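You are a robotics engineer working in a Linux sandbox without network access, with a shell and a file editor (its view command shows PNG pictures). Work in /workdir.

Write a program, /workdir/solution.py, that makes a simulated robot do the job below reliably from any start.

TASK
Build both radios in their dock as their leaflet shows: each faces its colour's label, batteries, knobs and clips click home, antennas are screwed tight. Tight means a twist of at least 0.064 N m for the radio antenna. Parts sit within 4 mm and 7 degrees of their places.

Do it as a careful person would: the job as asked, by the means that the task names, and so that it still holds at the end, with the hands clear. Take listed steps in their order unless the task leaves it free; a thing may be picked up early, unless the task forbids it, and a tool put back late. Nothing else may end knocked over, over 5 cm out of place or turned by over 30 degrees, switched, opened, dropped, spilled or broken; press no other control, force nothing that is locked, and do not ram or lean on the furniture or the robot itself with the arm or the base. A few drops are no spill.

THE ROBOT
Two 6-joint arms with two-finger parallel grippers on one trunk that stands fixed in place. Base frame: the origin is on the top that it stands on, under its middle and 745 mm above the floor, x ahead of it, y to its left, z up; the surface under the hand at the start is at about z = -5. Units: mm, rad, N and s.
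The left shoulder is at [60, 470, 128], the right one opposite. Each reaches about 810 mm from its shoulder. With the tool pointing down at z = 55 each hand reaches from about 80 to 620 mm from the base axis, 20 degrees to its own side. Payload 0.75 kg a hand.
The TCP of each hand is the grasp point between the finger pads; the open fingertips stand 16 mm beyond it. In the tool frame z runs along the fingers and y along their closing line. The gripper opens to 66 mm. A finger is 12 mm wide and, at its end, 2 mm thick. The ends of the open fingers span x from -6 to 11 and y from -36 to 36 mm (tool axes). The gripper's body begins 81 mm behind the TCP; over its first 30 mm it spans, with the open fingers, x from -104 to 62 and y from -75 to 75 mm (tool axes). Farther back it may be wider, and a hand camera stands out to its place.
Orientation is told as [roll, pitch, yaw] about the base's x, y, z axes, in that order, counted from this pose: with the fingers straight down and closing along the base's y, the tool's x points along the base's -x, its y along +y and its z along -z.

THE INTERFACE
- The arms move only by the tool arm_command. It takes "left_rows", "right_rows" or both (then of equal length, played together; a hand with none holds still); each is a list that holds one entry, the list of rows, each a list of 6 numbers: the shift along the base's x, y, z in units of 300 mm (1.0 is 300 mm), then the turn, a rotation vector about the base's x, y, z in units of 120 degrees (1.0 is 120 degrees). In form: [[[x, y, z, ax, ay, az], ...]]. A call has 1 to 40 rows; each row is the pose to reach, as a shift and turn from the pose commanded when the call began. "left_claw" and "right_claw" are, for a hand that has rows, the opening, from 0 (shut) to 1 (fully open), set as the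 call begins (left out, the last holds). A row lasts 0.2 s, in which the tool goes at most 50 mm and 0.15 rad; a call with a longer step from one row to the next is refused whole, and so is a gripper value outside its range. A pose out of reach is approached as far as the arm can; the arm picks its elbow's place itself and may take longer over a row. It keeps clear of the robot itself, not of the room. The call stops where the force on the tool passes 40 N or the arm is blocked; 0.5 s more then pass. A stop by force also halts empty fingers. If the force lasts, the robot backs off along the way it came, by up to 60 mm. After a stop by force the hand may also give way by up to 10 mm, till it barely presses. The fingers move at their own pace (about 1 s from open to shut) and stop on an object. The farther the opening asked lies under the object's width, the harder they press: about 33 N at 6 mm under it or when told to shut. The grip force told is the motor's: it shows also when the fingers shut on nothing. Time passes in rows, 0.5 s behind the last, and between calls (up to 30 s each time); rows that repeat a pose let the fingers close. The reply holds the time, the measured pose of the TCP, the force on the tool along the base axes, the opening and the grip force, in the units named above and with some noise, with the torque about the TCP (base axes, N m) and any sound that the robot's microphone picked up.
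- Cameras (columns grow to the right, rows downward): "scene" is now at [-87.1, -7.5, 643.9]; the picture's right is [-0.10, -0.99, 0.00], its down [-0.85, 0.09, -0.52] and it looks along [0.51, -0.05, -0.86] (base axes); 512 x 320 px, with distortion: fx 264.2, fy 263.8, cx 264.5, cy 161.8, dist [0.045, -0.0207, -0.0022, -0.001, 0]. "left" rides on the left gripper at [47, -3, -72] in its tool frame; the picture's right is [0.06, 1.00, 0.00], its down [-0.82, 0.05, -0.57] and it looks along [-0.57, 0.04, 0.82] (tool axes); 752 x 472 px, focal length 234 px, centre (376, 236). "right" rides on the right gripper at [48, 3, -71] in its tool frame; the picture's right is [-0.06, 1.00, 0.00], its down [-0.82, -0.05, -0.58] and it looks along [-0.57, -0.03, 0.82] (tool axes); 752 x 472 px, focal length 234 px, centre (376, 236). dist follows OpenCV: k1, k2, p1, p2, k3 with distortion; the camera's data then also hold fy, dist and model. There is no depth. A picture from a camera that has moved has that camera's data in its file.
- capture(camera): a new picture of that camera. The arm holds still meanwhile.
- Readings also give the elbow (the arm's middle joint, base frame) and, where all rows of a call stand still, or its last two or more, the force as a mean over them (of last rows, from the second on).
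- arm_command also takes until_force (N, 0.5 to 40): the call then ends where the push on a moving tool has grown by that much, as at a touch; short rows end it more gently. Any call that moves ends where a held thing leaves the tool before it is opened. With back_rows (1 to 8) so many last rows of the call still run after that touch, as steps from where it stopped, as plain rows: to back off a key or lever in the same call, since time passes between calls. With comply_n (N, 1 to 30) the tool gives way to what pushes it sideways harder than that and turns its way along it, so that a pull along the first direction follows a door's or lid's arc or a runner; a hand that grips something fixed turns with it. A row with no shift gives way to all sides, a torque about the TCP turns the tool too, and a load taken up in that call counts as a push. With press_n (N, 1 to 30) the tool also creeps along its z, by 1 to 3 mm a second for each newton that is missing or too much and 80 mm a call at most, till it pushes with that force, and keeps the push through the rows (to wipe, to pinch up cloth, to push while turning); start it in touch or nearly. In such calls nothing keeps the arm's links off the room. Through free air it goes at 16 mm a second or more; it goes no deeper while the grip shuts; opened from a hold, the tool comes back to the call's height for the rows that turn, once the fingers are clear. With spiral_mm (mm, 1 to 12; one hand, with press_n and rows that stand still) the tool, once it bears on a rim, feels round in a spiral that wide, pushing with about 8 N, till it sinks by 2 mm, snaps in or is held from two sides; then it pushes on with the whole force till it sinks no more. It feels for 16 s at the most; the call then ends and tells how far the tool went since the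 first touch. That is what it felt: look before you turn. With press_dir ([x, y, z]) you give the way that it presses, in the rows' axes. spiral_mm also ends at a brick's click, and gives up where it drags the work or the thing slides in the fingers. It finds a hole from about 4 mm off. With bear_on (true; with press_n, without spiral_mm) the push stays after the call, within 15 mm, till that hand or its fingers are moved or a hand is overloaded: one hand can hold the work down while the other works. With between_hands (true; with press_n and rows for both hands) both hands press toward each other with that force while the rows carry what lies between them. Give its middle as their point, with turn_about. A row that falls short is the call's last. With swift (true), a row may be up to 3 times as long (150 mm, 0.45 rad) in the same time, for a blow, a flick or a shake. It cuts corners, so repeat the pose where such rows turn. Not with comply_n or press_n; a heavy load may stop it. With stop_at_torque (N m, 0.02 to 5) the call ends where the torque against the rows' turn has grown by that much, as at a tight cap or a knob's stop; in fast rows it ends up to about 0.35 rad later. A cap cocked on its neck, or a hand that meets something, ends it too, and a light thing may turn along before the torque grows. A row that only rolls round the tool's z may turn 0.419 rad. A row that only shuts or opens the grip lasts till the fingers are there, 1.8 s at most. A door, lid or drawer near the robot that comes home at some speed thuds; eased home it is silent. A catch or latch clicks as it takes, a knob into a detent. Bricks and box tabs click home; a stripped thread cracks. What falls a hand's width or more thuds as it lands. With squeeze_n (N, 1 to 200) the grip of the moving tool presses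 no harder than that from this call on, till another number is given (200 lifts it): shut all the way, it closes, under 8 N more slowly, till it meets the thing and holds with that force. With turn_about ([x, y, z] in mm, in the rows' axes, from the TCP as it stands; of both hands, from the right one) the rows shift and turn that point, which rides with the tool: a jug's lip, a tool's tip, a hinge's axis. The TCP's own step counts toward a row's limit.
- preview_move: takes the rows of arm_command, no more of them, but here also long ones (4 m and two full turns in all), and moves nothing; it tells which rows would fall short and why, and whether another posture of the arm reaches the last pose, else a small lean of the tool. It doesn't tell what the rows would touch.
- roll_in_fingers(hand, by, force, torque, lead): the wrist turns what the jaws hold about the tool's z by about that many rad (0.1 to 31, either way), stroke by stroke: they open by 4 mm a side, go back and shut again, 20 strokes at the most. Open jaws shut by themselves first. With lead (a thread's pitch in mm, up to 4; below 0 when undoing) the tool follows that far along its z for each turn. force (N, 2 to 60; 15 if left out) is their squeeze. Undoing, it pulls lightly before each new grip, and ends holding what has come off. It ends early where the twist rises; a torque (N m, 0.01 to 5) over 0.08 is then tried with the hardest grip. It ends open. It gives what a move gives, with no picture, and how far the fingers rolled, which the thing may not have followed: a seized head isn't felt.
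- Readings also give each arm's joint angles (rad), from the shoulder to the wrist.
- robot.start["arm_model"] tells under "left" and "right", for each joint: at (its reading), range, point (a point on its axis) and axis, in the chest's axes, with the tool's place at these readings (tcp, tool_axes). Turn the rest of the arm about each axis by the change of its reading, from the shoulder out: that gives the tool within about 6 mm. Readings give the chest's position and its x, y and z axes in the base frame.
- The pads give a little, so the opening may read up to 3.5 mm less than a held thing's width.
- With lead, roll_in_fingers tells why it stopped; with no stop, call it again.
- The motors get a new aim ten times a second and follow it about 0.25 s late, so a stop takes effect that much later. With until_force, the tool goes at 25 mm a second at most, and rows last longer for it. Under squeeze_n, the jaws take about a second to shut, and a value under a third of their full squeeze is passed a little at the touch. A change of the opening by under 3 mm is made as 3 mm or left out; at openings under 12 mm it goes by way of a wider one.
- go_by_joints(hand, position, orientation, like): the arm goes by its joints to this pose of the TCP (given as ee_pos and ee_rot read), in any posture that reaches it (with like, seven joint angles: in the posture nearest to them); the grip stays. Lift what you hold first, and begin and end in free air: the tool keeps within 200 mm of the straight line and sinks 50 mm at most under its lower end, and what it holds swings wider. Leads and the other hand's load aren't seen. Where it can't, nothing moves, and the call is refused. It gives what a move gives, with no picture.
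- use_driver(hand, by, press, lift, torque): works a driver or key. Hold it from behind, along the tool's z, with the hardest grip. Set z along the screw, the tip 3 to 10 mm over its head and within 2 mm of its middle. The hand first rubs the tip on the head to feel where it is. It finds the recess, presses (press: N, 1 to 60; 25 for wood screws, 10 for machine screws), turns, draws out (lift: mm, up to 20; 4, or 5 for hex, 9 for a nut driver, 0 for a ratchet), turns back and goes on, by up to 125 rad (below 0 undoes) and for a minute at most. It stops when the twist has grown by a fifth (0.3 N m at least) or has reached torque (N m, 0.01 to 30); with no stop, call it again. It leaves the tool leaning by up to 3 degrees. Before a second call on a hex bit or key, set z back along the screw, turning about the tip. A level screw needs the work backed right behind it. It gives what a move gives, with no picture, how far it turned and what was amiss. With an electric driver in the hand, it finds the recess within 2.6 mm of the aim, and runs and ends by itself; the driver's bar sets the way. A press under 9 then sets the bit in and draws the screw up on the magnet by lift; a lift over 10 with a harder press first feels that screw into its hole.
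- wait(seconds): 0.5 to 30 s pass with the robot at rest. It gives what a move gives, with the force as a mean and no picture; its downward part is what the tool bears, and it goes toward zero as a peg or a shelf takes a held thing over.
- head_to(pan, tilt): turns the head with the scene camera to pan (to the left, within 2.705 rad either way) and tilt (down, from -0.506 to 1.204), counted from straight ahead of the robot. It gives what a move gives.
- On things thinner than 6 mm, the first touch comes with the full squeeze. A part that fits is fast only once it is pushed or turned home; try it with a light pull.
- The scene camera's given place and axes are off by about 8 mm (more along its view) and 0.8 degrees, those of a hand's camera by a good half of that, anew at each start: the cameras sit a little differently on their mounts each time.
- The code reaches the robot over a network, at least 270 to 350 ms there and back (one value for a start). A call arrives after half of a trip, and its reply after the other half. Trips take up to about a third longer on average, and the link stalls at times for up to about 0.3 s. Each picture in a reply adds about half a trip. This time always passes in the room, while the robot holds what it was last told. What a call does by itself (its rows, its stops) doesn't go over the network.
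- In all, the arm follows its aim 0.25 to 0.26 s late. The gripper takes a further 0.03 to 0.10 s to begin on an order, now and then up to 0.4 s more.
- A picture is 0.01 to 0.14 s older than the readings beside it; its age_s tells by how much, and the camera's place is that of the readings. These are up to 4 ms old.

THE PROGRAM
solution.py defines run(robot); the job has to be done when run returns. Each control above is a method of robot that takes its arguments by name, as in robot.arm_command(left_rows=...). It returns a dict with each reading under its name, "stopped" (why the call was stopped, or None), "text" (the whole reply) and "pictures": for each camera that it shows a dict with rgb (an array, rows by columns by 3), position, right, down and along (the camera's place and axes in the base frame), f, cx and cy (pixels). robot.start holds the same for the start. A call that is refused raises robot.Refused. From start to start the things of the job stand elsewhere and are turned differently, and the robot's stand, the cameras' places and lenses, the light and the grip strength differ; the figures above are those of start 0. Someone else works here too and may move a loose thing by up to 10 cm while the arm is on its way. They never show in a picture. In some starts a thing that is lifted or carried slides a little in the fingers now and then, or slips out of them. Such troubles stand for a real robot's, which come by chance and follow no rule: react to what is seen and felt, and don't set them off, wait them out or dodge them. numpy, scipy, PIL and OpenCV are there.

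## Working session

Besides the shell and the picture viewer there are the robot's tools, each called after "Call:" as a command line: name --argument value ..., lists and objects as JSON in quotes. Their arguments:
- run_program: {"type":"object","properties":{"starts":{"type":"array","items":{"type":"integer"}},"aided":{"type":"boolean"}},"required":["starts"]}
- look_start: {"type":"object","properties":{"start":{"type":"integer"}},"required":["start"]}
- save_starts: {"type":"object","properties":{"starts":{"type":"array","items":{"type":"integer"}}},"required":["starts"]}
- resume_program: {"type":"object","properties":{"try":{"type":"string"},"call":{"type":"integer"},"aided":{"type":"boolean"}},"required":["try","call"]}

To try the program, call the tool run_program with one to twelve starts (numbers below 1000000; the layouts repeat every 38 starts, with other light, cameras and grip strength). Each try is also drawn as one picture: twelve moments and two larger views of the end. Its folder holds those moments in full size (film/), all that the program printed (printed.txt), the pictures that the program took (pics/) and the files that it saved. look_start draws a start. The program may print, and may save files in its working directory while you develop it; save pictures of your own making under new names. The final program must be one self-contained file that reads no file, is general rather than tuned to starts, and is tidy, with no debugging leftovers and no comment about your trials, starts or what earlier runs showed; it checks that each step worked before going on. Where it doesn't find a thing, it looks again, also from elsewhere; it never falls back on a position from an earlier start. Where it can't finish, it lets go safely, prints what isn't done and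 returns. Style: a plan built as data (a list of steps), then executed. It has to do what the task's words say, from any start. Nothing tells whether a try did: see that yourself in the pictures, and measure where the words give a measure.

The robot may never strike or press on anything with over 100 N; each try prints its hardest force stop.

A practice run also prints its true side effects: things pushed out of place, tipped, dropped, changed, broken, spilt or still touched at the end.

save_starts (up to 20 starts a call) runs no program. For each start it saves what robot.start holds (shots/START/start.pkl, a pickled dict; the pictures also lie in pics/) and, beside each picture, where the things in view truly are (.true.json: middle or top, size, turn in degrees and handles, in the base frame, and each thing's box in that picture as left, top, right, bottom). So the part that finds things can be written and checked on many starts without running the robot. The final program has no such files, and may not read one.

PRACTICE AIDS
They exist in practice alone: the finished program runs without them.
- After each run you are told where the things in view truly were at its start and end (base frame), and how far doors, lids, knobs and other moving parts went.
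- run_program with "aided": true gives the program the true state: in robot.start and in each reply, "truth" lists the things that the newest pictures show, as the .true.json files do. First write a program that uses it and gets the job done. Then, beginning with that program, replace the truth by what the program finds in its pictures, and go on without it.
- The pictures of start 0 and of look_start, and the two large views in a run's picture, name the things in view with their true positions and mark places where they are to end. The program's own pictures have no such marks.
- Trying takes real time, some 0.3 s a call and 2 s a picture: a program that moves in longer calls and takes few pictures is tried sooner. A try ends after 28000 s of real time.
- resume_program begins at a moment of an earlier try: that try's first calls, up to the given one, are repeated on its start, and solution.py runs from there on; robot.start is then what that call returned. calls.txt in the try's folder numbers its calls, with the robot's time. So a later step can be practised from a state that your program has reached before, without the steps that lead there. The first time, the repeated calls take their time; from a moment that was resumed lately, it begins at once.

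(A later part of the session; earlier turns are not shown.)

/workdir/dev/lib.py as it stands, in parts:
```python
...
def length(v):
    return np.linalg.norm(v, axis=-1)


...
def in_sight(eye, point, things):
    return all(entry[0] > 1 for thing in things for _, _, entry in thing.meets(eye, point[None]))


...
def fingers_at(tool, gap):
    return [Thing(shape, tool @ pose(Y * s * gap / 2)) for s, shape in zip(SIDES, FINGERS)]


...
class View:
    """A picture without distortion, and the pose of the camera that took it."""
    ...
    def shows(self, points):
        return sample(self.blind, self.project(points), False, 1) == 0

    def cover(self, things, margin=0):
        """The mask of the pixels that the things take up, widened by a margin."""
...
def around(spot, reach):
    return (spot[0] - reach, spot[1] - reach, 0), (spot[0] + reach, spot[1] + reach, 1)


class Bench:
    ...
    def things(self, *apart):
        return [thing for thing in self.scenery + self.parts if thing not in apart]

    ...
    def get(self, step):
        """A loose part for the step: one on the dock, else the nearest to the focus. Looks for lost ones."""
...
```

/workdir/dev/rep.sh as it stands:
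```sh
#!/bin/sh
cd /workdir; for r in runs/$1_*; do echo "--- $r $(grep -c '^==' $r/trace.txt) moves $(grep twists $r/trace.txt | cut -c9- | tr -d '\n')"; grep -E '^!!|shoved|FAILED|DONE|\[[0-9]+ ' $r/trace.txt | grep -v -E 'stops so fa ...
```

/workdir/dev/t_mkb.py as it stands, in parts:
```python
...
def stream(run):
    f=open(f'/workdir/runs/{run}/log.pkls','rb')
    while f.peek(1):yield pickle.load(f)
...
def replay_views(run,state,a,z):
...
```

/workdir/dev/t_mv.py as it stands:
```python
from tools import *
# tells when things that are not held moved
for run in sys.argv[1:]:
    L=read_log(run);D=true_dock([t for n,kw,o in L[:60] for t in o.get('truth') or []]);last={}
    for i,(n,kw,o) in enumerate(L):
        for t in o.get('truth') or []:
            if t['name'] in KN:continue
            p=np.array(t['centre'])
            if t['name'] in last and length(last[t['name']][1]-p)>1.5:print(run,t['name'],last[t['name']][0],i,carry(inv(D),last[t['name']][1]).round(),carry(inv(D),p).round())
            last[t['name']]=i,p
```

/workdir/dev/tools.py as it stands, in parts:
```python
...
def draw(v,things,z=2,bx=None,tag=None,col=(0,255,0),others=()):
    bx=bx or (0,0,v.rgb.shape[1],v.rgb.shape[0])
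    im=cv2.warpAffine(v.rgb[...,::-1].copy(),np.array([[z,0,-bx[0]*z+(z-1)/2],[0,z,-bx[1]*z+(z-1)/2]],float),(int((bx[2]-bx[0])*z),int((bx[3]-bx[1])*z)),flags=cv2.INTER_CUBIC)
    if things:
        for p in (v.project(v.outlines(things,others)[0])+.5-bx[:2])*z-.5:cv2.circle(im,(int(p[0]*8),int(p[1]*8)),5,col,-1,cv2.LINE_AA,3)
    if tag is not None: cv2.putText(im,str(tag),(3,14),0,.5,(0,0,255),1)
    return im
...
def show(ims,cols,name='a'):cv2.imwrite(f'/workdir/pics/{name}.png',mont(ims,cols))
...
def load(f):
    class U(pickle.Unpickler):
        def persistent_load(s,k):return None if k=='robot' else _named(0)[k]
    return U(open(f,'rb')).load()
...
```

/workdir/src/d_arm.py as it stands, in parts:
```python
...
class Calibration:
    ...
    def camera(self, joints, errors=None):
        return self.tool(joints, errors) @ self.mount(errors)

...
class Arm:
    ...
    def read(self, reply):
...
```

```bash
cd /workdir; sh dev/rep.sh 039; grep -c DOUBTFUL runs/039*/trace.txt; grep "grey knob" runs/039_start48/trace.txt | head -8 | cut -c1-150; sed -n '/state5/,$p' runs/039_start48/trace.txt | cut -c1-150 | head -70
```

```text
--- runs/039_start48 10 moves 
!! no grey knob was found
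!! no grey knob was found
!! no grey knob was found
!! no grey knob was found
!! no grey knob was found
!! no grey knob was found
!! no grey knob was found
!! no grey knob was found
!! no grey knob was found
!! no grey knob was found
FAILED 5 no grey knob was found
--- runs/039_start49 22 moves  (11.3 16.2 14.1) (14.7 14.6 14.9)
DONE
--- runs/039_start50 28 moves  (10 17.4 8.7) (9.3 10.4 14.4)
  shoved (-5.7 -32.5 0) (-6.1 -29.4 -2.8) (7.6 -6.9 -1.3) 0.0
  [210 arm_command] stopped in row 5 (right hand): the held thing left the tool; the commanded pose is now the
  [543 arm_command] heard: thud
!! the part is not in the fingers
!! the antenna is not where it was
DONE
--- runs/039_start52 26 moves  (14.5 8.3 16.2) (8.2 15.3 13)
!! the grey knob is not where it was
DONE
--- runs/039_start53 30 moves  (10.3 12.8 15.7) (6.8 9.7 16.5)
  shoved (5.7 32.5 0) (5.2 30.1 -0.5) (-6 5.1 1) 0.0
!! the grey knob lies the other way round
DONE
--- runs/039_start54 22 moves  (11.1 17.1 5) (13.2 19.9 16.9)
  shoved (-90 0 0) (-86 -0.4 -0.4) (6.2 -7.6 -0.2) 0.0
  shoved (31 11.3 0) (25.8 11 -0.4) (-6.2 6.5 3.5) 0.0
DONE
--- runs/039_start55 23 moves  (10.8 14.9 17.8) (10.7 17.3 10.1)
  shoved (-44.4 -37.3 0) (-43.8 -36 0.1) (0.2 -4.5 3.3) 0.0
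!! the grey knob is not where it was
DONE
--- runs/039_start56 35 moves  (13.2 12.2 15.3) (9.6 13.4 11.4)
!! the grey knob missed its seat
!! the grey knob lies the other way round
!! the grey knob missed its seat
!! the red knob lies the other way round
  shoved (16.5 28.6 0) (16.9 28 0.1) (-3.3 -2.9 0.9) 0.0
  shoved (25.3 21.2 0) (25.1 21.7 2.7) (2.4 3.6 -0.5) 0.0
DONE
039_start50 radio leaflet 81 82 [255. 296. 122.] [255. 298. 122.]
runs/039_start48/trace.txt:0
runs/039_start49/trace.txt:0
runs/039_start50/trace.txt:0
runs/039_start52/trace.txt:0
runs/039_start53/trace.txt:0
runs/039_start54/trace.txt:0
runs/039_start55/trace.txt:0
runs/039_start56/trace.txt:0
  found grey knob (-380.1 -37.6 10.1) 0.66/0.89 tilt 90 hole -0.04 err 3.7
  found grey knob (338.8 -82.5 5.8) 0.57/0.68 tilt 89 hole -0.01 err 200.3
  found grey knob (-379.9 -37.4 8.1) 0.71/0.94 tilt 92 hole -0.22 err 1.6
== grey knob -1 left 2.99 (-114.4 87.2 7.3) (-1 0.3 0) lean [2, 0] (14.8, 26.8, 1.5) 
  #277 grey knob 0.92 true (-388.5 -43.6 6.8) err (-0.2 -0.2 1.5) tilt 90/92
  #285 grey knob 0.99 moved (0.2 0.1 -1.2 0 1.2 0) true (-115.7 86.6 41.4) err (0.3 0.4 1.1) tilt 90/89
== grey knob -1 left 5.15 (-100 -90 0.1) (0 0 1) lean [30, 60] (14.8, 26.8, 1.5) 
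  #292 grey knob 0.96 true (-113.7 86.5 7.5) err (-0.5 0.4 -0.2) tilt 90/90
saved state5.pkl at call 326
  found clip (364.4 -90.4 -1.9) 0.75/0.97 tilt 81 err 0.7
  found grey knob (-26.1 225.9 -1.4) 0.55/0.74 tilt 88 hole -0.09 err 275.9
!! no grey knob was found
     rejected grey knob (389.6 -103.2 0) 0.62/0.85 tilt 88 hole -0.04 err 281.4
!! no grey knob was found
!! no grey knob was found
!! no grey knob was found
  found grey knob (-24.7 227.8 -2.8) 0.58/0.83 tilt 88 hole -0.03 err 278.4
!! no grey knob was found
!! no grey knob was found
  found grey knob (112.7 -52.1 7.2) 0.57/0.76 tilt 90 hole 0.00 err 1.1
!! no grey knob was found
  found grey knob (-424.3 267 -2.1) 0.56/0.73 tilt 91 hole 0.00 err 486.3
!! no grey knob was found
!! no grey knob was found
!! no grey knob was found
FAILED 5 no grey knob was found
peak MB 469 cpu 581.04
```

```bash
cd /workdir/dev && cat ../src/*.py > lib.py && cat > t_48.py <<'E'
from t_mkb import *
b=get('039_start48');spot=np.array([112.7,-52.1,7.4])
vs=[v for v in sorted(b.views,key=lambda v:length(v.eye-spot)) if v.shows(spot) and in_sight(v.eye,spot,b.things())]
ims=[draw(v,[],4,around(v,spot,35),tag='%d'%length(v.eye-spot)) for v in vs[:5]]
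b=replay_views('039_start48',5,327,380)
vs=[v for v in sorted(b.views,key=lambda v:length(v.eye-spot)) if v.shows(spot) and in_sight(v.eye,spot,b.things())]
ims+=[draw(v,[],4,around(v,spot,35),tag='%d #%d'%(length(v.eye-spot),v.n)) for v in vs[:5]]
show(ims,5)
E
python t_48.py; ls t_g*.py; cat t_det.py
```

```text
t_g.py
t_g2.py
t_g3.py
t_g4.py
t_g5.py
t_g6.py
t_g7.py
t_gc.py
t_gc2.py
from tools import *
import os
def judge(p):
    T=[t for t in b.truth if KN.get(t['name']) is p.kind];t=min(T,key=lambda t:length(carry(inv(b.D),t['centre'])-p.middle));P=true_pose(t,b.D)
    e=length(carry(inv(b.D),t['centre'])-p.middle);a=np.degrees(np.arccos(abs(P[:3,2]@p.pose[:3,2])*.99999)) if p.kind.round else length(change(P,p.pose)[3:])/DEG
    return '%s %s'%(p.kind.name[:2],'/'.join('%d'%(100*s) for s in np.atleast_1d(p.score)))+(' !e%.0f a%.0f'%(e,a) if e>2.5 or a>7 else '')
G=[]
lib.debug_guess=lambda b,p,ok:G.append(p)
for run in RUNS[int(sys.argv[1])::2] if len(sys.argv[1])==1 else sys.argv[1:]:
    b=cached(run);b.needed=[s.kind for s in PLAN];t0=time.time();G.clear()
    if os.environ.get('TL'):b.scenery[-2:]=[Thing(LEAFLET,true_pose(t,b.D)) for t in b.truth if 'leaf' in t['name']]
    b.detect(TABLE_AREA)
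    rest=sorted([p for p in G if p not in b.parts],key=lambda p:-np.atleast_1d(p.score)[0])[:int(os.environ.get('N',2))]
    print(run[9:],'|'.join(judge(p) for p in b.parts),'MISSING'*bool(b.missing()),*[k.name[:2] for k in b.missing()],'REJ','|'.join(judge(p) for p in rest),'%ds'%(time.time()-t0),flush=True)
    pickle.dump([(p.kind.name,p.pose,[b.views.index(v) for v in p.views]) for p in b.parts],open('/tmp/parts_%s.pkl'%run,'wb'))
```

View /workdir/pics/a.png

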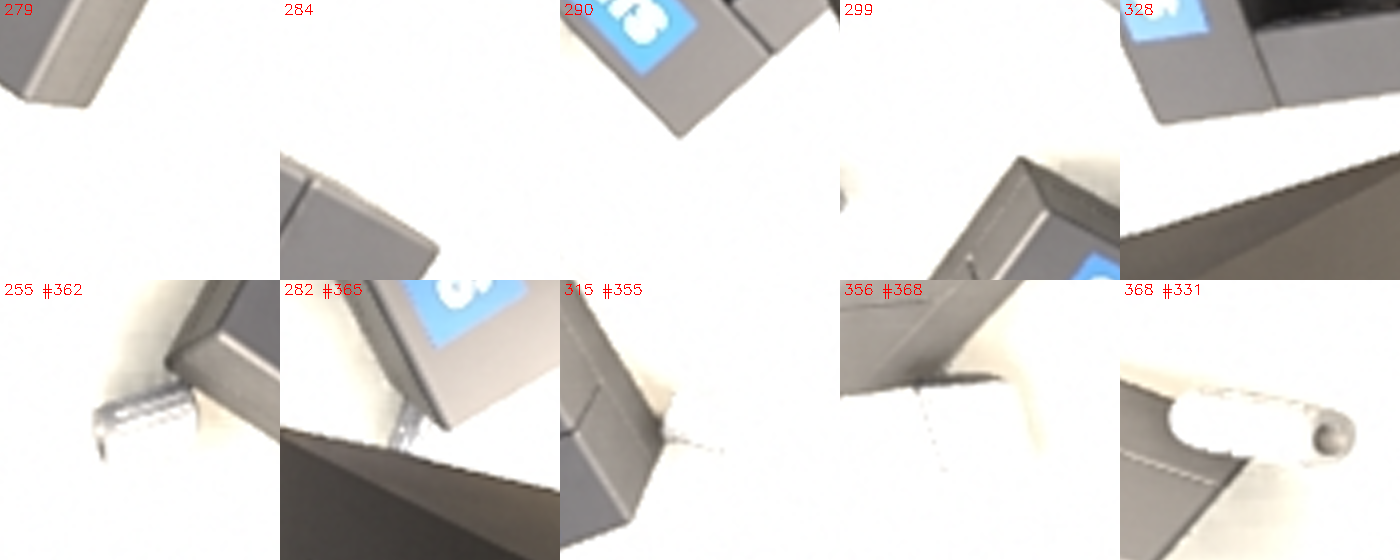

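```bash
cd /workdir/dev && cat > t_48b.py <<'E'
from t_mkb import *
run='039_start48';spot=np.array([112.7,-52.1,7.4])
b,st=load(f'/workdir/runs/{run}/state5.pkl');V=[];S=None
for i,(n,kw,o) in enumerate(stream(run)):
    if n!='capture':[x.read(o) for x in b.arms]
    elif kw['camera']=='scene':S=o['pictures']['scene']['rgb']
    elif i>326:
        a=b.arms[kw['camera']=='right'];v=View(o['pictures'][a.name],a.model.camera(a.joints));v.n=i
        if length(v.eye-spot)<270:
            v.blind=v.cover(fingers_at(a.tool,a.gap),4)
            if v.shows(spot) and in_sight(v.eye,spot,b.things()):V.append(v)
V.sort(key=lambda v:length(v.eye-spot));print([(v.n,int(length(v.eye-spot)),int(v.rgb.mean())) for v in V])
ims=[cv2.resize(S[...,::-1],(500,314))]+[cv2.resize(draw(v,[],1,tag=v.n),(500,314)) for v in V[:5]]
show(ims,3)
show([draw(v,[],3,around(v,spot,38),tag='%d #%d'%(length(v.eye-spot),v.n)) for v in V[:12]],6,'b')
E
python t_48b.py
```

```text
[(1174, 175, 172), (1172, 180, 170), (1176, 181, 169), (1557, 245, 155), (1080, 245, 150), (1026, 245, 160), (900, 246, 149), (1136, 247, 157), (1168, 249, 163), (1517, 249, 160), (891, 250, 182), (540, 252, 157), (1404, 253, 169), (1252, 253, 163), (362, 254, 164), (596, 255, 160), (627, 255, 167), (546, 256, 164), (1273, 256, 163), (1612, 256, 168), (934, 256, 167), (842, 257, 166), (1645, 258, 170), (1521, 259, 169), (1469, 260, 159), (753, 261, 150), (988, 263, 164), (676, 264, 164), (859, 264, 180), (402, 264, 158), (590, 265, 178), (468, 265, 157), (983, 267, 185)]
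```

View /workdir/pics/a.png

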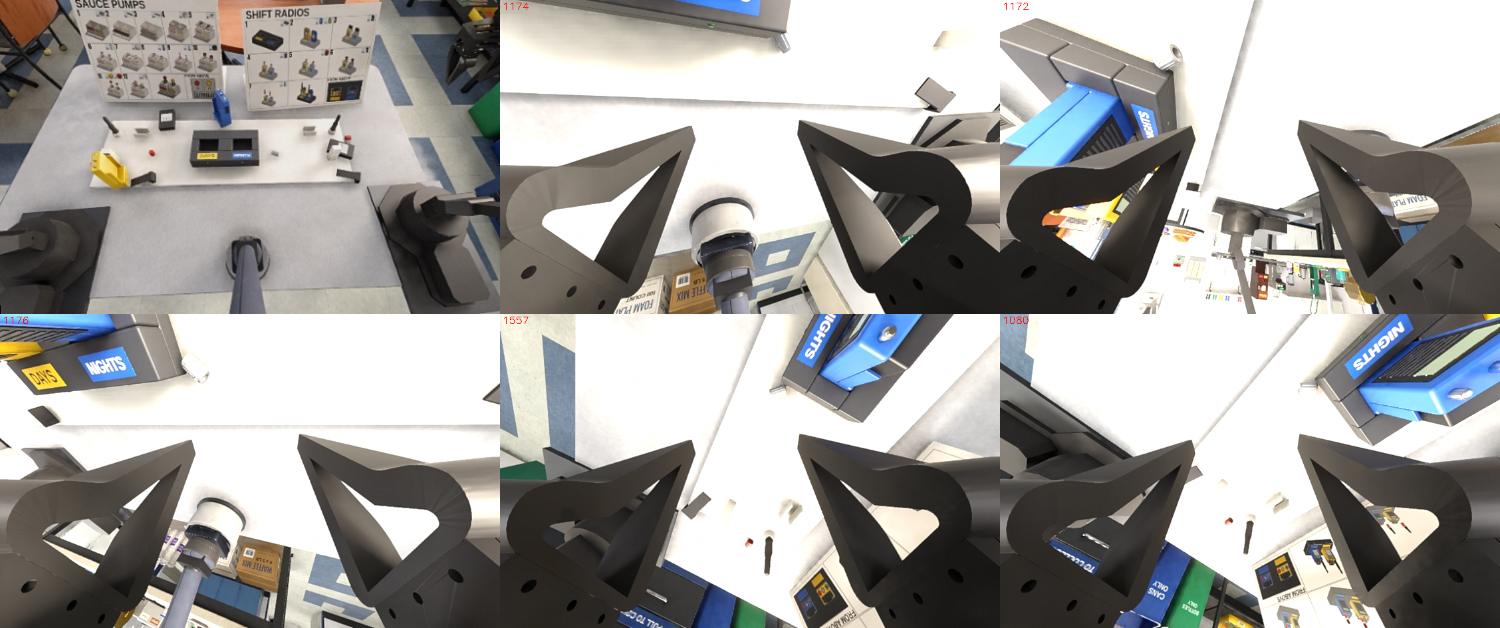

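View /workdir/pics/b.png

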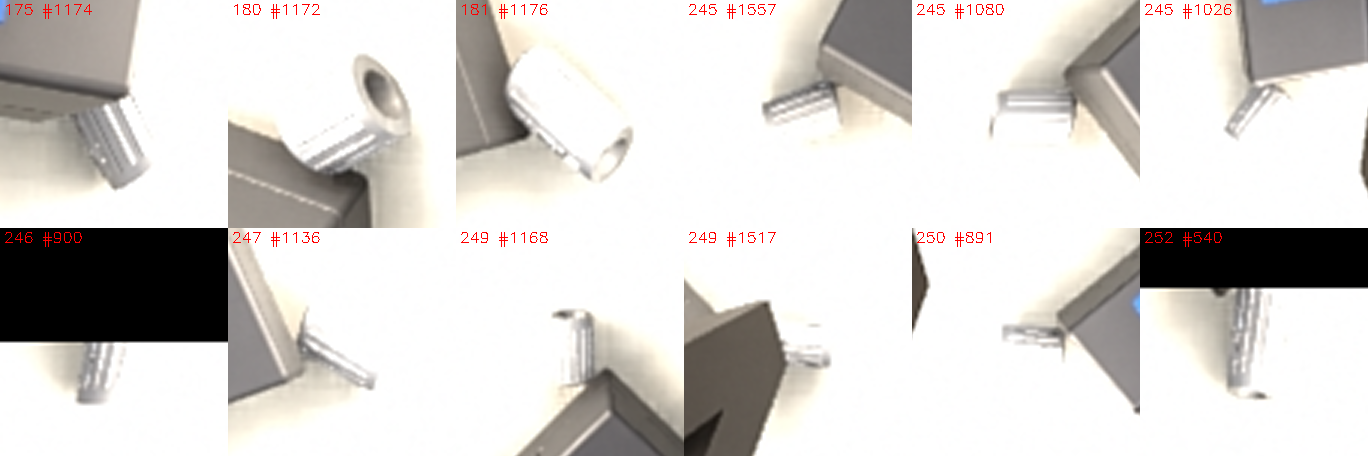

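```bash
cd /workdir && wc -l src/*.py && cat src/c_vision.py src/f_finding.py
```

```text
   203 src/a_geometry.py
   136 src/b_shapes.py
   216 src/c_vision.py
   237 src/d_arm.py
   153 src/e_room.py
   252 src/f_finding.py
   349 src/g_bench.py
   157 src/h_planning.py
   257 src/i_skills.py
   116 src/j_job.py
  2076 total


# ---------------------------------------------------------------- pictures and outlines

def camera_pose(picture):
    turn = np.stack([picture["right"], picture["down"], picture["along"]], 1)
    return pose(picture["position"], rot(rotvec(turn)))


def sample(image, pixels, smooth=True, outside=None):
    """The image's values at these pixels (an array of any shape whose last axis is column, row)."""
    flat = pixels.reshape(-1, 2).astype(np.float32)
    rows = np.pad(flat, ((0, 1024 - len(flat) % 1024), (0, 0))).reshape(-1, 1024, 2)
    border = dict(borderMode=cv2.BORDER_REPLICATE) if outside is None else dict(borderValue=(outside,) * 4)
    values = cv2.remap(image, np.clip(rows, -9, 9999), None, int(smooth), **border)
    return values.reshape((-1,) + image.shape[2:])[:len(flat)].reshape(pixels.shape[:-1] + image.shape[2:])


class View:
    """A picture without distortion, and the pose of the camera that took it."""

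    def __init__(self, picture, frame):
        self.rgb, self.f, self.pose = np.ascontiguousarray(picture["rgb"], np.uint8), picture["f"], frame
        self.centre = np.array([picture["cx"], picture["cy"]]) - .5
        if "dist" in picture:
            lens = np.array([[self.f, 0, self.centre[0]], [0, picture["fy"], self.centre[1]], [0, 0, 1]])
            plain = lens.copy()
            plain[1, 1] = self.f
            self.rgb = cv2.undistort(self.rgb, lens, np.array(picture["dist"], float), None, plain)
        self.blind, self.blurred = np.zeros(self.rgb.shape[:2], np.uint8), {}

    @property
    def eye(self):
        return self.pose[:3, 3]

    def project(self, points):
        local = carry(inv(self.pose), points)
        return self.f * local[..., :2] / np.maximum(local[..., 2:], 1e-3) + self.centre

    def on_level(self, pixels, height):
        """Where the rays of these pixels meet the level plane at that height."""
        rays = np.c_[(pixels - self.centre) / self.f, np.ones(len(pixels))] @ self.pose[:3, :3].T
        return self.eye + rays * (height - self.eye[2]) / rays[:, 2:]

    def shows(self, points):
        return sample(self.blind, self.project(points), False, 1) == 0

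    def cover(self, things, margin=0):
        """The mask of the pixels that the things take up, widened by a margin."""
        mask = np.zeros_like(self.blind)
        for thing in things:
            eye = carry(inv(thing.pose), self.eye)
            for solid in thing.shape.solids:
                points = carry(thing.pose, np.vstack([solid.corners, solid.outline(eye)[0]]))
                points = points[(points - self.eye) @ self.pose[:3, 2] > 5]
                if len(points) > 2:
                    corners = cv2.convexHull(np.round(self.project(points) * 4).astype(np.int32))
                    cv2.fillConvexPoly(mask, corners, 1, shift=2)
        return cv2.dilate(mask, np.ones((2 * margin + 1,) * 2, np.uint8))

    def outline(self, thing, others=()):
        """The visible points of a thing's outline, the way out of it at each, their inks and their weights."""
        eye, solids = carry(inv(thing.pose), self.eye), thing.shape.solids
        rims = {k: solid.outline(eye) for k, solid in enumerate(solids) if solid.ink != NONE}
        owner = np.concatenate([np.full(len(rim[0]), k) for k, rim in rims.items()])
        points, out, spans = (np.concatenate(column) for column in zip(*rims.values()))
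        points, out = carry(thing.pose, points), out @ thing.pose[:3, :3].T
        inks = np.array([solid.ink for solid in solids])[owner]
        is_print = np.array([np.ptp(solid.corners, axis=0).min() < .3 for solid in solids])[owner]
        beside, first, behind = points + out * np.where(is_print, 0, .3)[:, None], np.full(len(inks), np.inf), 0 * inks
        for other in dict.fromkeys([thing, *others]):
            for k, (near, ink, entry) in enumerate(other.meets(self.eye, beside)):
                closer = (entry < first[near]) & ((other is not thing) | (owner[near] != k))
                first[near[closer]], behind[near[closer]] = entry[closer], ink
        seen = self.shows(points) & (first > .998)
        weight = np.minimum(spans * self.f / 3, 2) * np.where((behind == inks) & ~is_print, .2, 1)
        return points[seen], out[seen], inks[seen], weight[seen]

    def outlines(self, things, others=()):
        return [np.concatenate(column) for column in zip(*[self.outline(t, [*things, *others]) for t in things])]

    def contrast(self, pixels, out, inks, blur):
        """How well (-1 to 1) the picture, blurred by so many pixels, shows outline points at these pixels."""
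        if blur not in self.blurred:
            self.blurred[blur] = cv2.GaussianBlur(self.rgb, (0, 0), blur * .6)
        normal, seen = unit((out @ self.pose[:3, :3])[:, :2]), sample(self.blind, pixels, False, 1) == 0
        if GREY in inks:  # neither darker nor lighter for sure, so only the direction of the edge counts
            right, down = normal.T
            return (sample(self.grain, pixels) * np.c_[right ** 2 - down ** 2, 2 * right * down]).sum(-1) * seen
        inner, outer = (sample(self.blurred[blur], pixels + s * blur * normal).astype(np.float32) for s in SIDES)
        drop = np.einsum("...ij,ij->...i", inner - outer, INKS[inks]) / ((inner + outer) @ INKS[LIGHT] / 2 + 15)
        return np.tanh(2.5 * drop) * seen

    @cached_property
    def grain(self):
        """At each pixel, the cosine and the sine of twice the direction in which the tone changes sharply."""
        down, right = np.gradient(self.tone - cv2.GaussianBlur(self.tone, (0, 0), 2))
        return np.dstack([right ** 2 - down ** 2, 2 * right * down]) / (right ** 2 + down ** 2 + 4e-5)[..., None]

    @cached_property
    def tone(self):
        return np.log(cv2.GaussianBlur(self.rgb @ INKS[LIGHT], (0, 0), .7) + 15)

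    @cached_property
    def white(self):
        """The colour of the bright ground."""
        return np.median(self.rgb[self.tone >= np.percentile(self.tone[self.blind == 0], 70)], 0).astype(np.float32)

    def edges(self, points, out, inks, reach):
        """The picture's edges across each outline point: how many pixels beyond it, and how clear (0 to 1)."""
        normal = unit((out @ self.pose[:3, :3])[:, :2])[:, None]
        steps = np.arange(-reach - 2, reach + 2.1, .5)
        pixels = self.project(points)[:, None] + normal * steps[:, None]
        along = normal[..., ::-1] * (-1, 1)
        colours = np.mean([sample(self.rgb, pixels + n * along) for n in (-1, 0, 1)], 0, np.float32)
        fall, light = colours[:, 1:-5] - colours[:, 5:-1], colours @ INKS[LIGHT]
        drop = (fall @ INKS[inks][..., None])[..., 0]
        drop[inks == GREY] = 1.5 * length(fall[inks == GREY])
        before, at, after = drop[:, :-2], drop[:, 1:-1], drop[:, 2:]
        peak = (at >= before) & (at > after) & (sample(self.blind, pixels[:, 4:-4], False, 1) == 0)
        offsets = steps[4:-4] + np.clip((before - after) / np.minimum(before - 2 * at + after, -1e-6), -1, 1) / 4
        glare = .9 * (light[:, 8:] - light[:, :-8]) / (light[:, 8:] + light[:, :-8] + 1)  # light spreads into dark
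        return offsets + glare, peak * np.tanh(np.maximum(at / (light[:, 4:-4] + 15) - .04, 0) / .25)

    def gains(self, points, out, pivot):
        """By how many pixels each outline point moves outward with a step about the pivot."""
        depth = (points - self.eye) @ self.pose[:3, 2]
        gain = out * (self.f / depth / length((out @ self.pose[:3, :3])[:, :2]))[:, None]
        return np.c_[gain, np.cross(points - pivot, gain)]

    def pull(self, outline, pivot, reach):
        """Normal equations (6 x 7) for the step about the pivot that lays an outline on the picture's edges."""
        points, out, inks, weight = outline
        if not len(points):
            return np.zeros((6, 7))
        offsets, clear = self.edges(points, out, inks, reach)
        best = np.arange(len(points)), (clear * np.exp(-.5 * (offsets / reach) ** 2)).argmax(1)
        rows, scale = self.gains(points, out, pivot), max(reach / 3.5, .6)
        weight = weight * clear[best] / (1 + (offsets[best] / scale) ** 2) ** 2 / (2 * scale) ** 2
        return (rows * weight[:, None]).T @ np.c_[rows, offsets[best]]

    def ballot(self, outline, pivot, reach):
        """A function that tells, for many steps about the pivot, how much of the outline comes to lie on edges."""
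        points, out, inks, weight = outline
        clear, rows = self.edges(points, out, inks, reach)[1] ** .7, self.gains(points, out, pivot)

        def count(steps, slack):
            bell = -np.linspace(-1, 1, int(4 * slack) + 1) ** 2
            table = np.pad(ndimage.grey_dilation(clear, structure=bell[None]), ((0, 0), (1, 1)), constant_values=.1)
            cells = np.clip((2 * (steps @ rows.T + reach) + 1.5).astype(int), 0, table.shape[1] - 1)
            return table[np.arange(len(rows)), cells] @ weight

        return count

    def support(self, outline):
        """How much of the outline lies on an edge of the picture, and how much there is of it."""
        *marks, weight = outline
        if not len(weight):
            return np.zeros(2)
        offsets, clear = self.edges(*marks, 2)
        return np.array([weight @ (np.clip(1.8 - np.abs(offsets), 0, 1) * (clear > .1)).max(1), weight.sum()])


def share_of(support):
    return support[0] / max(support[1], 5)


def settle(frame, pull, reaches, spread, prior=None):
    """Moves a pose onto the pictures' edges; pull(pose, reach) gives the normal equations."""
    prior, stiffness = frame if prior is None else prior, np.linalg.inv(spread)
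    for reach in reaches:
        system = pull(frame, reach)
        step = np.linalg.solve(system[:, :6] + stiffness, system[:, 6] + stiffness @ change(frame, prior))
        frame = moved(frame, step)
    return frame


def hunt(frame, spread, merit, rounds, count=400):
    """Random search that narrows in on the pose of highest merit(poses, round)."""
    mean = np.zeros(6)
    for stage in rounds:
        steps = mean + DICE.standard_normal((count, 6)) @ np.linalg.cholesky(spread + doubt(.01, .001)).T
        best = steps[np.argsort(-merit(moved(frame, steps), stage))[:count // 16]]
        mean, spread = best.mean(0), 1.2 * np.cov(best.T) + .05 * spread
    return moved(frame, mean)


def fixture_pull(view, others, reach):
    system = view.pull(view.outlines(FIXTURES, others), view.eye, reach)
    system[:, 6] *= -1
    return system


def locate_camera(view, spread, others=()):
    """Finds a view's pose from the dock and the board; returns the share of their outline that fits."""
    prior = view.pose
    points, out, inks, _ = view.outlines([DOCK, BOARD], others)
    chosen = DICE.permutation(np.flatnonzero(length(points - view.eye) < 2 * view.eye[2] + 100))[:400]
    if len(chosen) < 20:
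        return 0.0
    points, out, inks = points[chosen], out[chosen], inks[chosen]

    def seen_from(frames):
        return view.project(carry(prior @ inv(frames), points))

    def merit(frames, blur):
        return view.contrast(seen_from(frames), out, inks, blur).mean(1)

    def pull(frame, reach):
        view.pose = frame
        return fixture_pull(view, others, reach)

    scatter = np.median(length(seen_from(moved(prior, DICE.multivariate_normal(np.zeros(6), spread, 30))).std(0)))
    start = hunt(prior, spread, merit, (7, 7, 5, 5, 4, 3, 2), 600) if scatter > 2.5 else prior
    view.pose = settle(start, pull, (7, 5, 3, 2, 2) if scatter > 1 else (5, 3, 2), spread, prior)
    return share_of(view.support(view.outlines([DOCK, BOARD], others)))


# ---------------------------------------------------------------- finding things in pictures

CIRCLE = rot(Z * np.linspace(0, 2 * np.pi, 16, False)[:, None]) @ X


def best_first(guesses):
    """Sorts guesses, each of which begins with its score."""
    return sorted(guesses, key=lambda guess: -guess[0])


def ink_masks(view):
    """Which pixels show each ink, judged against the colour of the bright ground."""
    red, green, blue = np.moveaxis(cv2.GaussianBlur(view.rgb, (0, 0), .6) / view.white, 2, 0)
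    yellowish = (green > .62 * red) & (green < 1.05 * red)
    masks = {YELLOW: yellowish & (np.minimum(red, green * 1.15) - blue > .1 + .25 * red),
             BLUE: (blue - red > .09 + .3 * blue) & (blue > 1.12 * green),
             RED: (red - np.maximum(green, blue) > .07 + .3 * red) & (green - blue < .17 * red)}
    masks[DARK] = (np.maximum(np.maximum(red, green), blue) < .5) & ~(masks[YELLOW] | masks[BLUE] | masks[RED])
    return masks


def evidence(view, ink, known):
    """A picture that is 1 where the ink shows apart from the known things, 0 where it can't be told, else below 0."""
    masks = ink_masks(view)
    shown = masks[ink] & (view.blind == 0)
    unknown = view.blind | view.cover([thing for thing in known if thing.shape not in (BOARD.shape, LEAFLET)], 2)
    if ink == DARK:
        unknown |= view.cover([thing for thing in known if thing.shape is LEAFLET], 2) & shown
        unknown |= view.cover([thing for thing in known if thing.shape in (TRUNK, ARM_BASE)], 7)
        shown &= unknown == 0
    elif ink != RED:
        unknown |= masks[DARK] & (cv2.dilate(shown.astype(np.uint8), np.ones((25, 25), np.uint8)) > 0)
    holes, _ = ndimage.label(~shown & (unknown == 0))
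    small = np.bincount(holes.ravel()) < 2500
    unknown |= small[holes]
    shown |= small[holes] & ndimage.binary_fill_holes(shown)
    away = cv2.distanceTransform(((unknown == 0) & ~shown).astype(np.uint8), cv2.DIST_L2, 3)
    return shown - np.minimum(away, 6) / 3


def ground_under(points):
    """The height of the dock's pockets, its top, the board or the table under these points."""
    x, y = np.abs(points[..., 0]), points[..., 1]
    levels = [(np.abs(x - 50) < 31) & (np.abs(y) < 23), (x < 98) & (np.abs(y) < 53), (x < 380) & (np.abs(y - 10) < 120)]
    return np.select(levels, [POCKET_Z, DOCK_TOP, 0], TABLE_Z)


def resting(shape, turns, spots):
    """The poses in which the shape, so turned, rests with its middle over these spots."""
    frames = pose((spots - turns @ shape.middle) * (1, 1, 0), turns)
    points = carry(frames, shape.points)
    return pose(Z * (ground_under(points) - points[..., 2]).max(-1, keepdims=True)) @ frames


def lattice(low, high, spacing):
    return np.stack(np.meshgrid(*[np.arange(a, b, spacing, np.float32) for a, b in zip(low, high)], indexing="ij"), -1)


def agreement(clues, points):
    """How well the views agree (1 at best) that these points lie in the ink; a clue is a view and its evidence."""
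    votes = np.zeros((2,) + points.shape[:-1], np.float32)
    for view, image in clues:
        vote = sample(image, view.project(points), True, 0)
        weight = np.minimum(1, (330 / length(points - view.eye)) ** 3)
        votes += weight * vote, weight * (vote != 0)
    return votes[0] / (votes[1] + .5)


def inked_patches(clues, area):
    """Groups of points of the ground, 3 mm apart, above which the ink shows; the largest first."""
    points = lattice(*area, 3)
    points[..., 2] = ground_under(points)
    filled = np.max([agreement(clues, points + Z * height) for height in (7, 16, 32)], 0) > .3
    labels, _ = ndimage.label(ndimage.binary_dilation(filled))
    sizes = np.bincount(labels[filled])
    return [points[filled & (labels == k)] for k in np.argsort(-sizes)[:14] if sizes[k] > 6]


def turns_of(kind, spacing):
    """Turns by which a part may lie, with headings so many degrees apart, and how unlikely each is."""
    if kind.round:
        tilts = [(X * 0, 0), (X * 90, 0), (X * 60, .1)] + ([] if kind in KNOBS else [(X * 105, .1), (X * 30, .1)])
    else:
        tilts = [(X * tilt, 0) for tilt in {*kind.rests, 0, 90, 180}] + [(Y * 90, 0), (Y * -90, 0)]
        tilts += [(axis * tilt, .1) for axis in (X, Y) for tilt in (-140, -110, -70, -45, -20, 20, 40, 60, 110, 140)]
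    for tilt, penalty in tilts:
        circle = 1 if kind.round and tilt[0] == 0 else 180 if kind in KNOBS and tilt[0] == 90 else 360
        for heading in range(0, circle, spacing):
            yield rot(Z * heading * DEG) @ rot(tilt * DEG), penalty


def rough_poses(kind, patch, clues, count):
    """Poses of a part's middle, resting on the patch, in which the part lies best within its ink."""
    shape, found = kind.shape, []
    low, high = patch.min(0) - shape.radius * np.array([1.6, 1.6, .1]), patch.max(0) + 1.8 * shape.radius
    spacing = max(shape.radius / 20, np.prod(high - low) ** (1 / 3) / 60)
    volume = np.pad(agreement(clues, lattice(low, high, spacing)), 1, constant_values=-2)
    points = .95 * (DICE.permutation(shape.points)[:80] - shape.middle)
    for turn, penalty in turns_of(kind, 15):
        spots = DICE.choice(patch, 50)
        for scatter in (.3, .12, .04):
            spots = spots + DICE.normal(size=(50, 3)) * (1, 1, 0) * scatter * shape.radius
            placed = spots[:, None] + points @ turn.T
            placed[..., 2] += (ground_under(placed) - placed[..., 2]).max(1, keepdims=True) + 1
            cells = np.clip(((placed - low) / spacing + 1.5).astype(int), 0, np.array(volume.shape) - 1)
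            merits = volume[cells[..., 0], cells[..., 1], cells[..., 2]].mean(1)
            spots = spots[merits.argmax()]
            if merits.max() < -.6:
                break
        found.append((merits.max() - penalty, turn, spots))
    found, chosen = best_first(found), []
    for merit, turn, spot in found:
        frame = resting(shape, turn, spot) @ pose(shape.middle)
        if merit < max(-.1, found[0][0] - .6) or len(chosen) == count:
            break
        if all(length(change(frame, other)[3:]) > 32 * DEG for other in chosen):
            chosen.append(frame)
    return chosen


def sharpened(kind, middle, views, things):
    """Shifts a rough pose of a part's middle to where its outline shows best. Returns how well, and the part."""
    part = Part(kind, middle @ pose(-kind.shape.middle), views)
    marks = []
    for view in views:
        points, out, inks, weight = view.outline(part, things)
        if len(points) > 5:
            chosen = DICE.choice(len(points), 50, p=weight / weight.sum())
            marks.append((view, carry(inv(middle), points[chosen]), out[chosen], inks[chosen], weight.sum()))

    def merit(frames, blur):
        total = sum(size * view.contrast(view.project(carry(frames, points)), out, inks, blur).mean(-1)
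                    for view, points, out, inks, size in marks)
        return total / sum(mark[-1] for mark in marks)

    if not marks:
        return 0, part
    if kind in KNOBS:
        grid = pose(lattice((-12, -12, 0), (13, 13, 1), 1.5).reshape(-1, 3)) @ middle
        middle = hunt(grid[merit(grid, 1.5).argmax()], doubt(1, (3, 3, 7)), merit, (1, 1), 100)
    else:
        middle = hunt(middle, doubt(kind.shape.radius * np.array([.1, .1, .07]), 7), merit, (6, 6, 4, 4, 2, 2), 160)
    part.pose = middle @ pose(-kind.shape.middle)
    return merit(middle, 1), part


def clearness(part, views, things):
    """The contrast along the part's outline, summed over the views, and how much outline there is."""
    total = np.zeros(2)
    for view in views:
        points, out, inks, weight = view.outline(part, things)
        if len(points):
            total += weight @ view.contrast(view.project(points), out, inks, 1.5), weight.sum()
    return total


def off_grey(knob, views):
    """By how much the colour of a knob's upper side is not a middling grey."""
    ring = knob.middle + Z * (7 + 4 * knob.pose[2, 2] ** 2) + 5 * CIRCLE
    colours = [np.median(sample(view.rgb, view.project(ring)), 0) / view.white
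               for view in views if view.shows(ring).any()]
    colour = np.median(colours or [X], 0)
    return max(abs(colour.mean() - .73) - .2, 0) + max(np.ptp(colour) / colour.mean() - .12, 0)


def hole_on_top(knob):
    """Whether the views show the knob's dark hole at the end that is taken for its top; negative if at the other."""
    vote = 0.0
    for view, (s, height) in itertools.product(knob.views, ((-1, 0), (1, knob.shape.high[2]))):
        inner, outer = (carry(knob.pose, CIRCLE * radius + Z * height) for radius in (1.5, 5.6))
        ray = view.eye - inner.mean(0)
        facing = s * unit(ray) @ knob.pose[:3, 2]
        if facing > .25 and view.shows(outer).all():
            core, rim = (np.median(sample(view.rgb, view.project(points)).max(1)) + 5.0 for points in (inner, outer))
            vote += s * np.clip(.82 - core / rim, -.18, .18) * (facing * 300 / length(ray)) ** 2
    return vote


def peaks(values, width, count):
    """The indices of the highest local maxima, highest first."""
    places = np.argwhere(values == ndimage.maximum_filter(values, width))
    return places[np.argsort(-values[tuple(places.T)])[:count]]


def find_dock(view):
    """The pose of the robot's base in the dock's frame, from a view whose pose is in the base frame; or None."""
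    in_base, light = view.pose, view.rgb.mean(2)
    darker = cv2.GaussianBlur(light, (0, 0), view.f / 10) - cv2.GaussianBlur(light, (0, 0), view.f / 16)
    spots = [spot for spot in view.on_level(peaks(darker, 31, 12)[:, ::-1], 30) if spot[0] > 100 and length(spot) < 600]
    best = 0, in_base
    for heading, spot in itertools.product(sorted(range(-180, 180, 15), key=abs), spots[:3]):
        view.pose = inv(pose(spot * (1, 1, 0), rot(Z * (heading - 90) * DEG))) @ in_base
        lever = np.eye(6)
        lever[:3, 3:] = np.cross(view.eye, np.eye(3))
        share = locate_camera(view, lever @ doubt((14, 10, 10), (1, 1, 6)) @ lever.T)
        best = best_first([best, (share, view.pose)])[0]
        if share > .8:
            break
    share, view.pose = best
    turn = rot(Z * change(in_base, view.pose)[5])
    return pose(view.eye - turn @ in_base[:3, 3], turn) if share > .6 else None


def leaflet_lines(columns):
    """The level and the upright lines that frame a leaflet's pictures: points on them and on either side."""
    foot, up = SHEET[:2].mean(0), unit(SHEET[3] - SHEET[0])
    level = [foot + x * X + v * up for v in (9, 97, 185, 270) for x in range(-180, 181, 15)]
    upright = [foot + x * X + v * up for x in np.linspace(-201, 201, columns + 1) for v in range(15, 270, 12)]
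    return [np.array([points + by * across for by in (0, -5, 5)]) for points, across in ((level, up), (upright, X))]


def place_leaflet(leaflet, views):
    """Moves a leaflet to where the views show the thin lines of its grid."""
    views = sorted(views, key=lambda view: -view.shows(carry(leaflet.pose, LEAFLET.points)).sum())[:10]
    lights = [np.where(view.blind, np.nan, view.tone).astype(np.float32) for view in views]

    def search(start, lines, *ranges):
        x, y, turn = np.array(list(itertools.product(*ranges))).T[..., None]
        frames, merits = start @ pose(x * X + y * Y, rot(turn * DEG * Z)), 0
        points = carry(frames, lines.reshape(-1, 3))
        for view, light in zip(views, lights):
            tones = sample(light, view.project(points), True, np.nan).reshape(len(frames), 3, -1)
            depth = tones[:, 1:].min(1) - tones[:, 0] - np.abs(tones[:, 1] - tones[:, 2]) / 2
            merits += np.nansum(np.clip(depth, -.01, .04), 1)
        return merits.max(), frames[merits.argmax()]

    found, (_, rough) = [], search(leaflet.pose, leaflet_lines(1)[0], (0,), range(-40, 121, 2), np.arange(-15, 15, .7))
    for columns in (3, 4, 5):
        lines = np.hstack(leaflet_lines(columns))
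        _, frame = search(rough, lines, range(-80, 81, 2), (-3, 0, 3), (0,))
        found.append(search(frame, lines, range(-3, 4), range(-4, 5), np.arange(-1, 1.1, .25)))
    _, leaflet.pose = best_first(found)[0]


def faint_spots(views, known, area):
    """Places on the ground where the views, laid over each other, show something of a knob's size."""
    points = lattice(*area, 1.5)[:, :, 0]
    points[..., 2] = ground_under(points) + 8
    total = np.zeros((2,) + points.shape[:2], np.float32)
    for view in views:
        pixels = view.project(points)
        hidden = view.blind | view.cover([BOARD_RIM] + [thing for thing in known if thing is not BOARD], 2)
        hidden |= view.cover([thing for thing in known if thing.shape in (TRUNK, ARM_BASE)], 7)
        free, tone = 1 - sample(hidden, pixels, False, 1).astype(np.float32), sample(view.tone, pixels)
        fine, coarse = (cv2.GaussianBlur(tone * free, (0, 0), blur) / (cv2.GaussianBlur(free, (0, 0), blur) + 1e-6)
                        for blur in (.8, 2))
        weight = free * np.minimum(3, (280 / length(points - view.eye)) ** 4)
        total += weight * np.tanh(25 * (fine - coarse)), weight
    unrest = cv2.blur(np.abs(total[0]) / (total[1] + .7), (13, 13))
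    return [points[i, j] for i, j in peaks(cv2.GaussianBlur(unrest, (0, 0), 2), 17, int(np.sqrt(unrest.size) / 30) + 1)]
```

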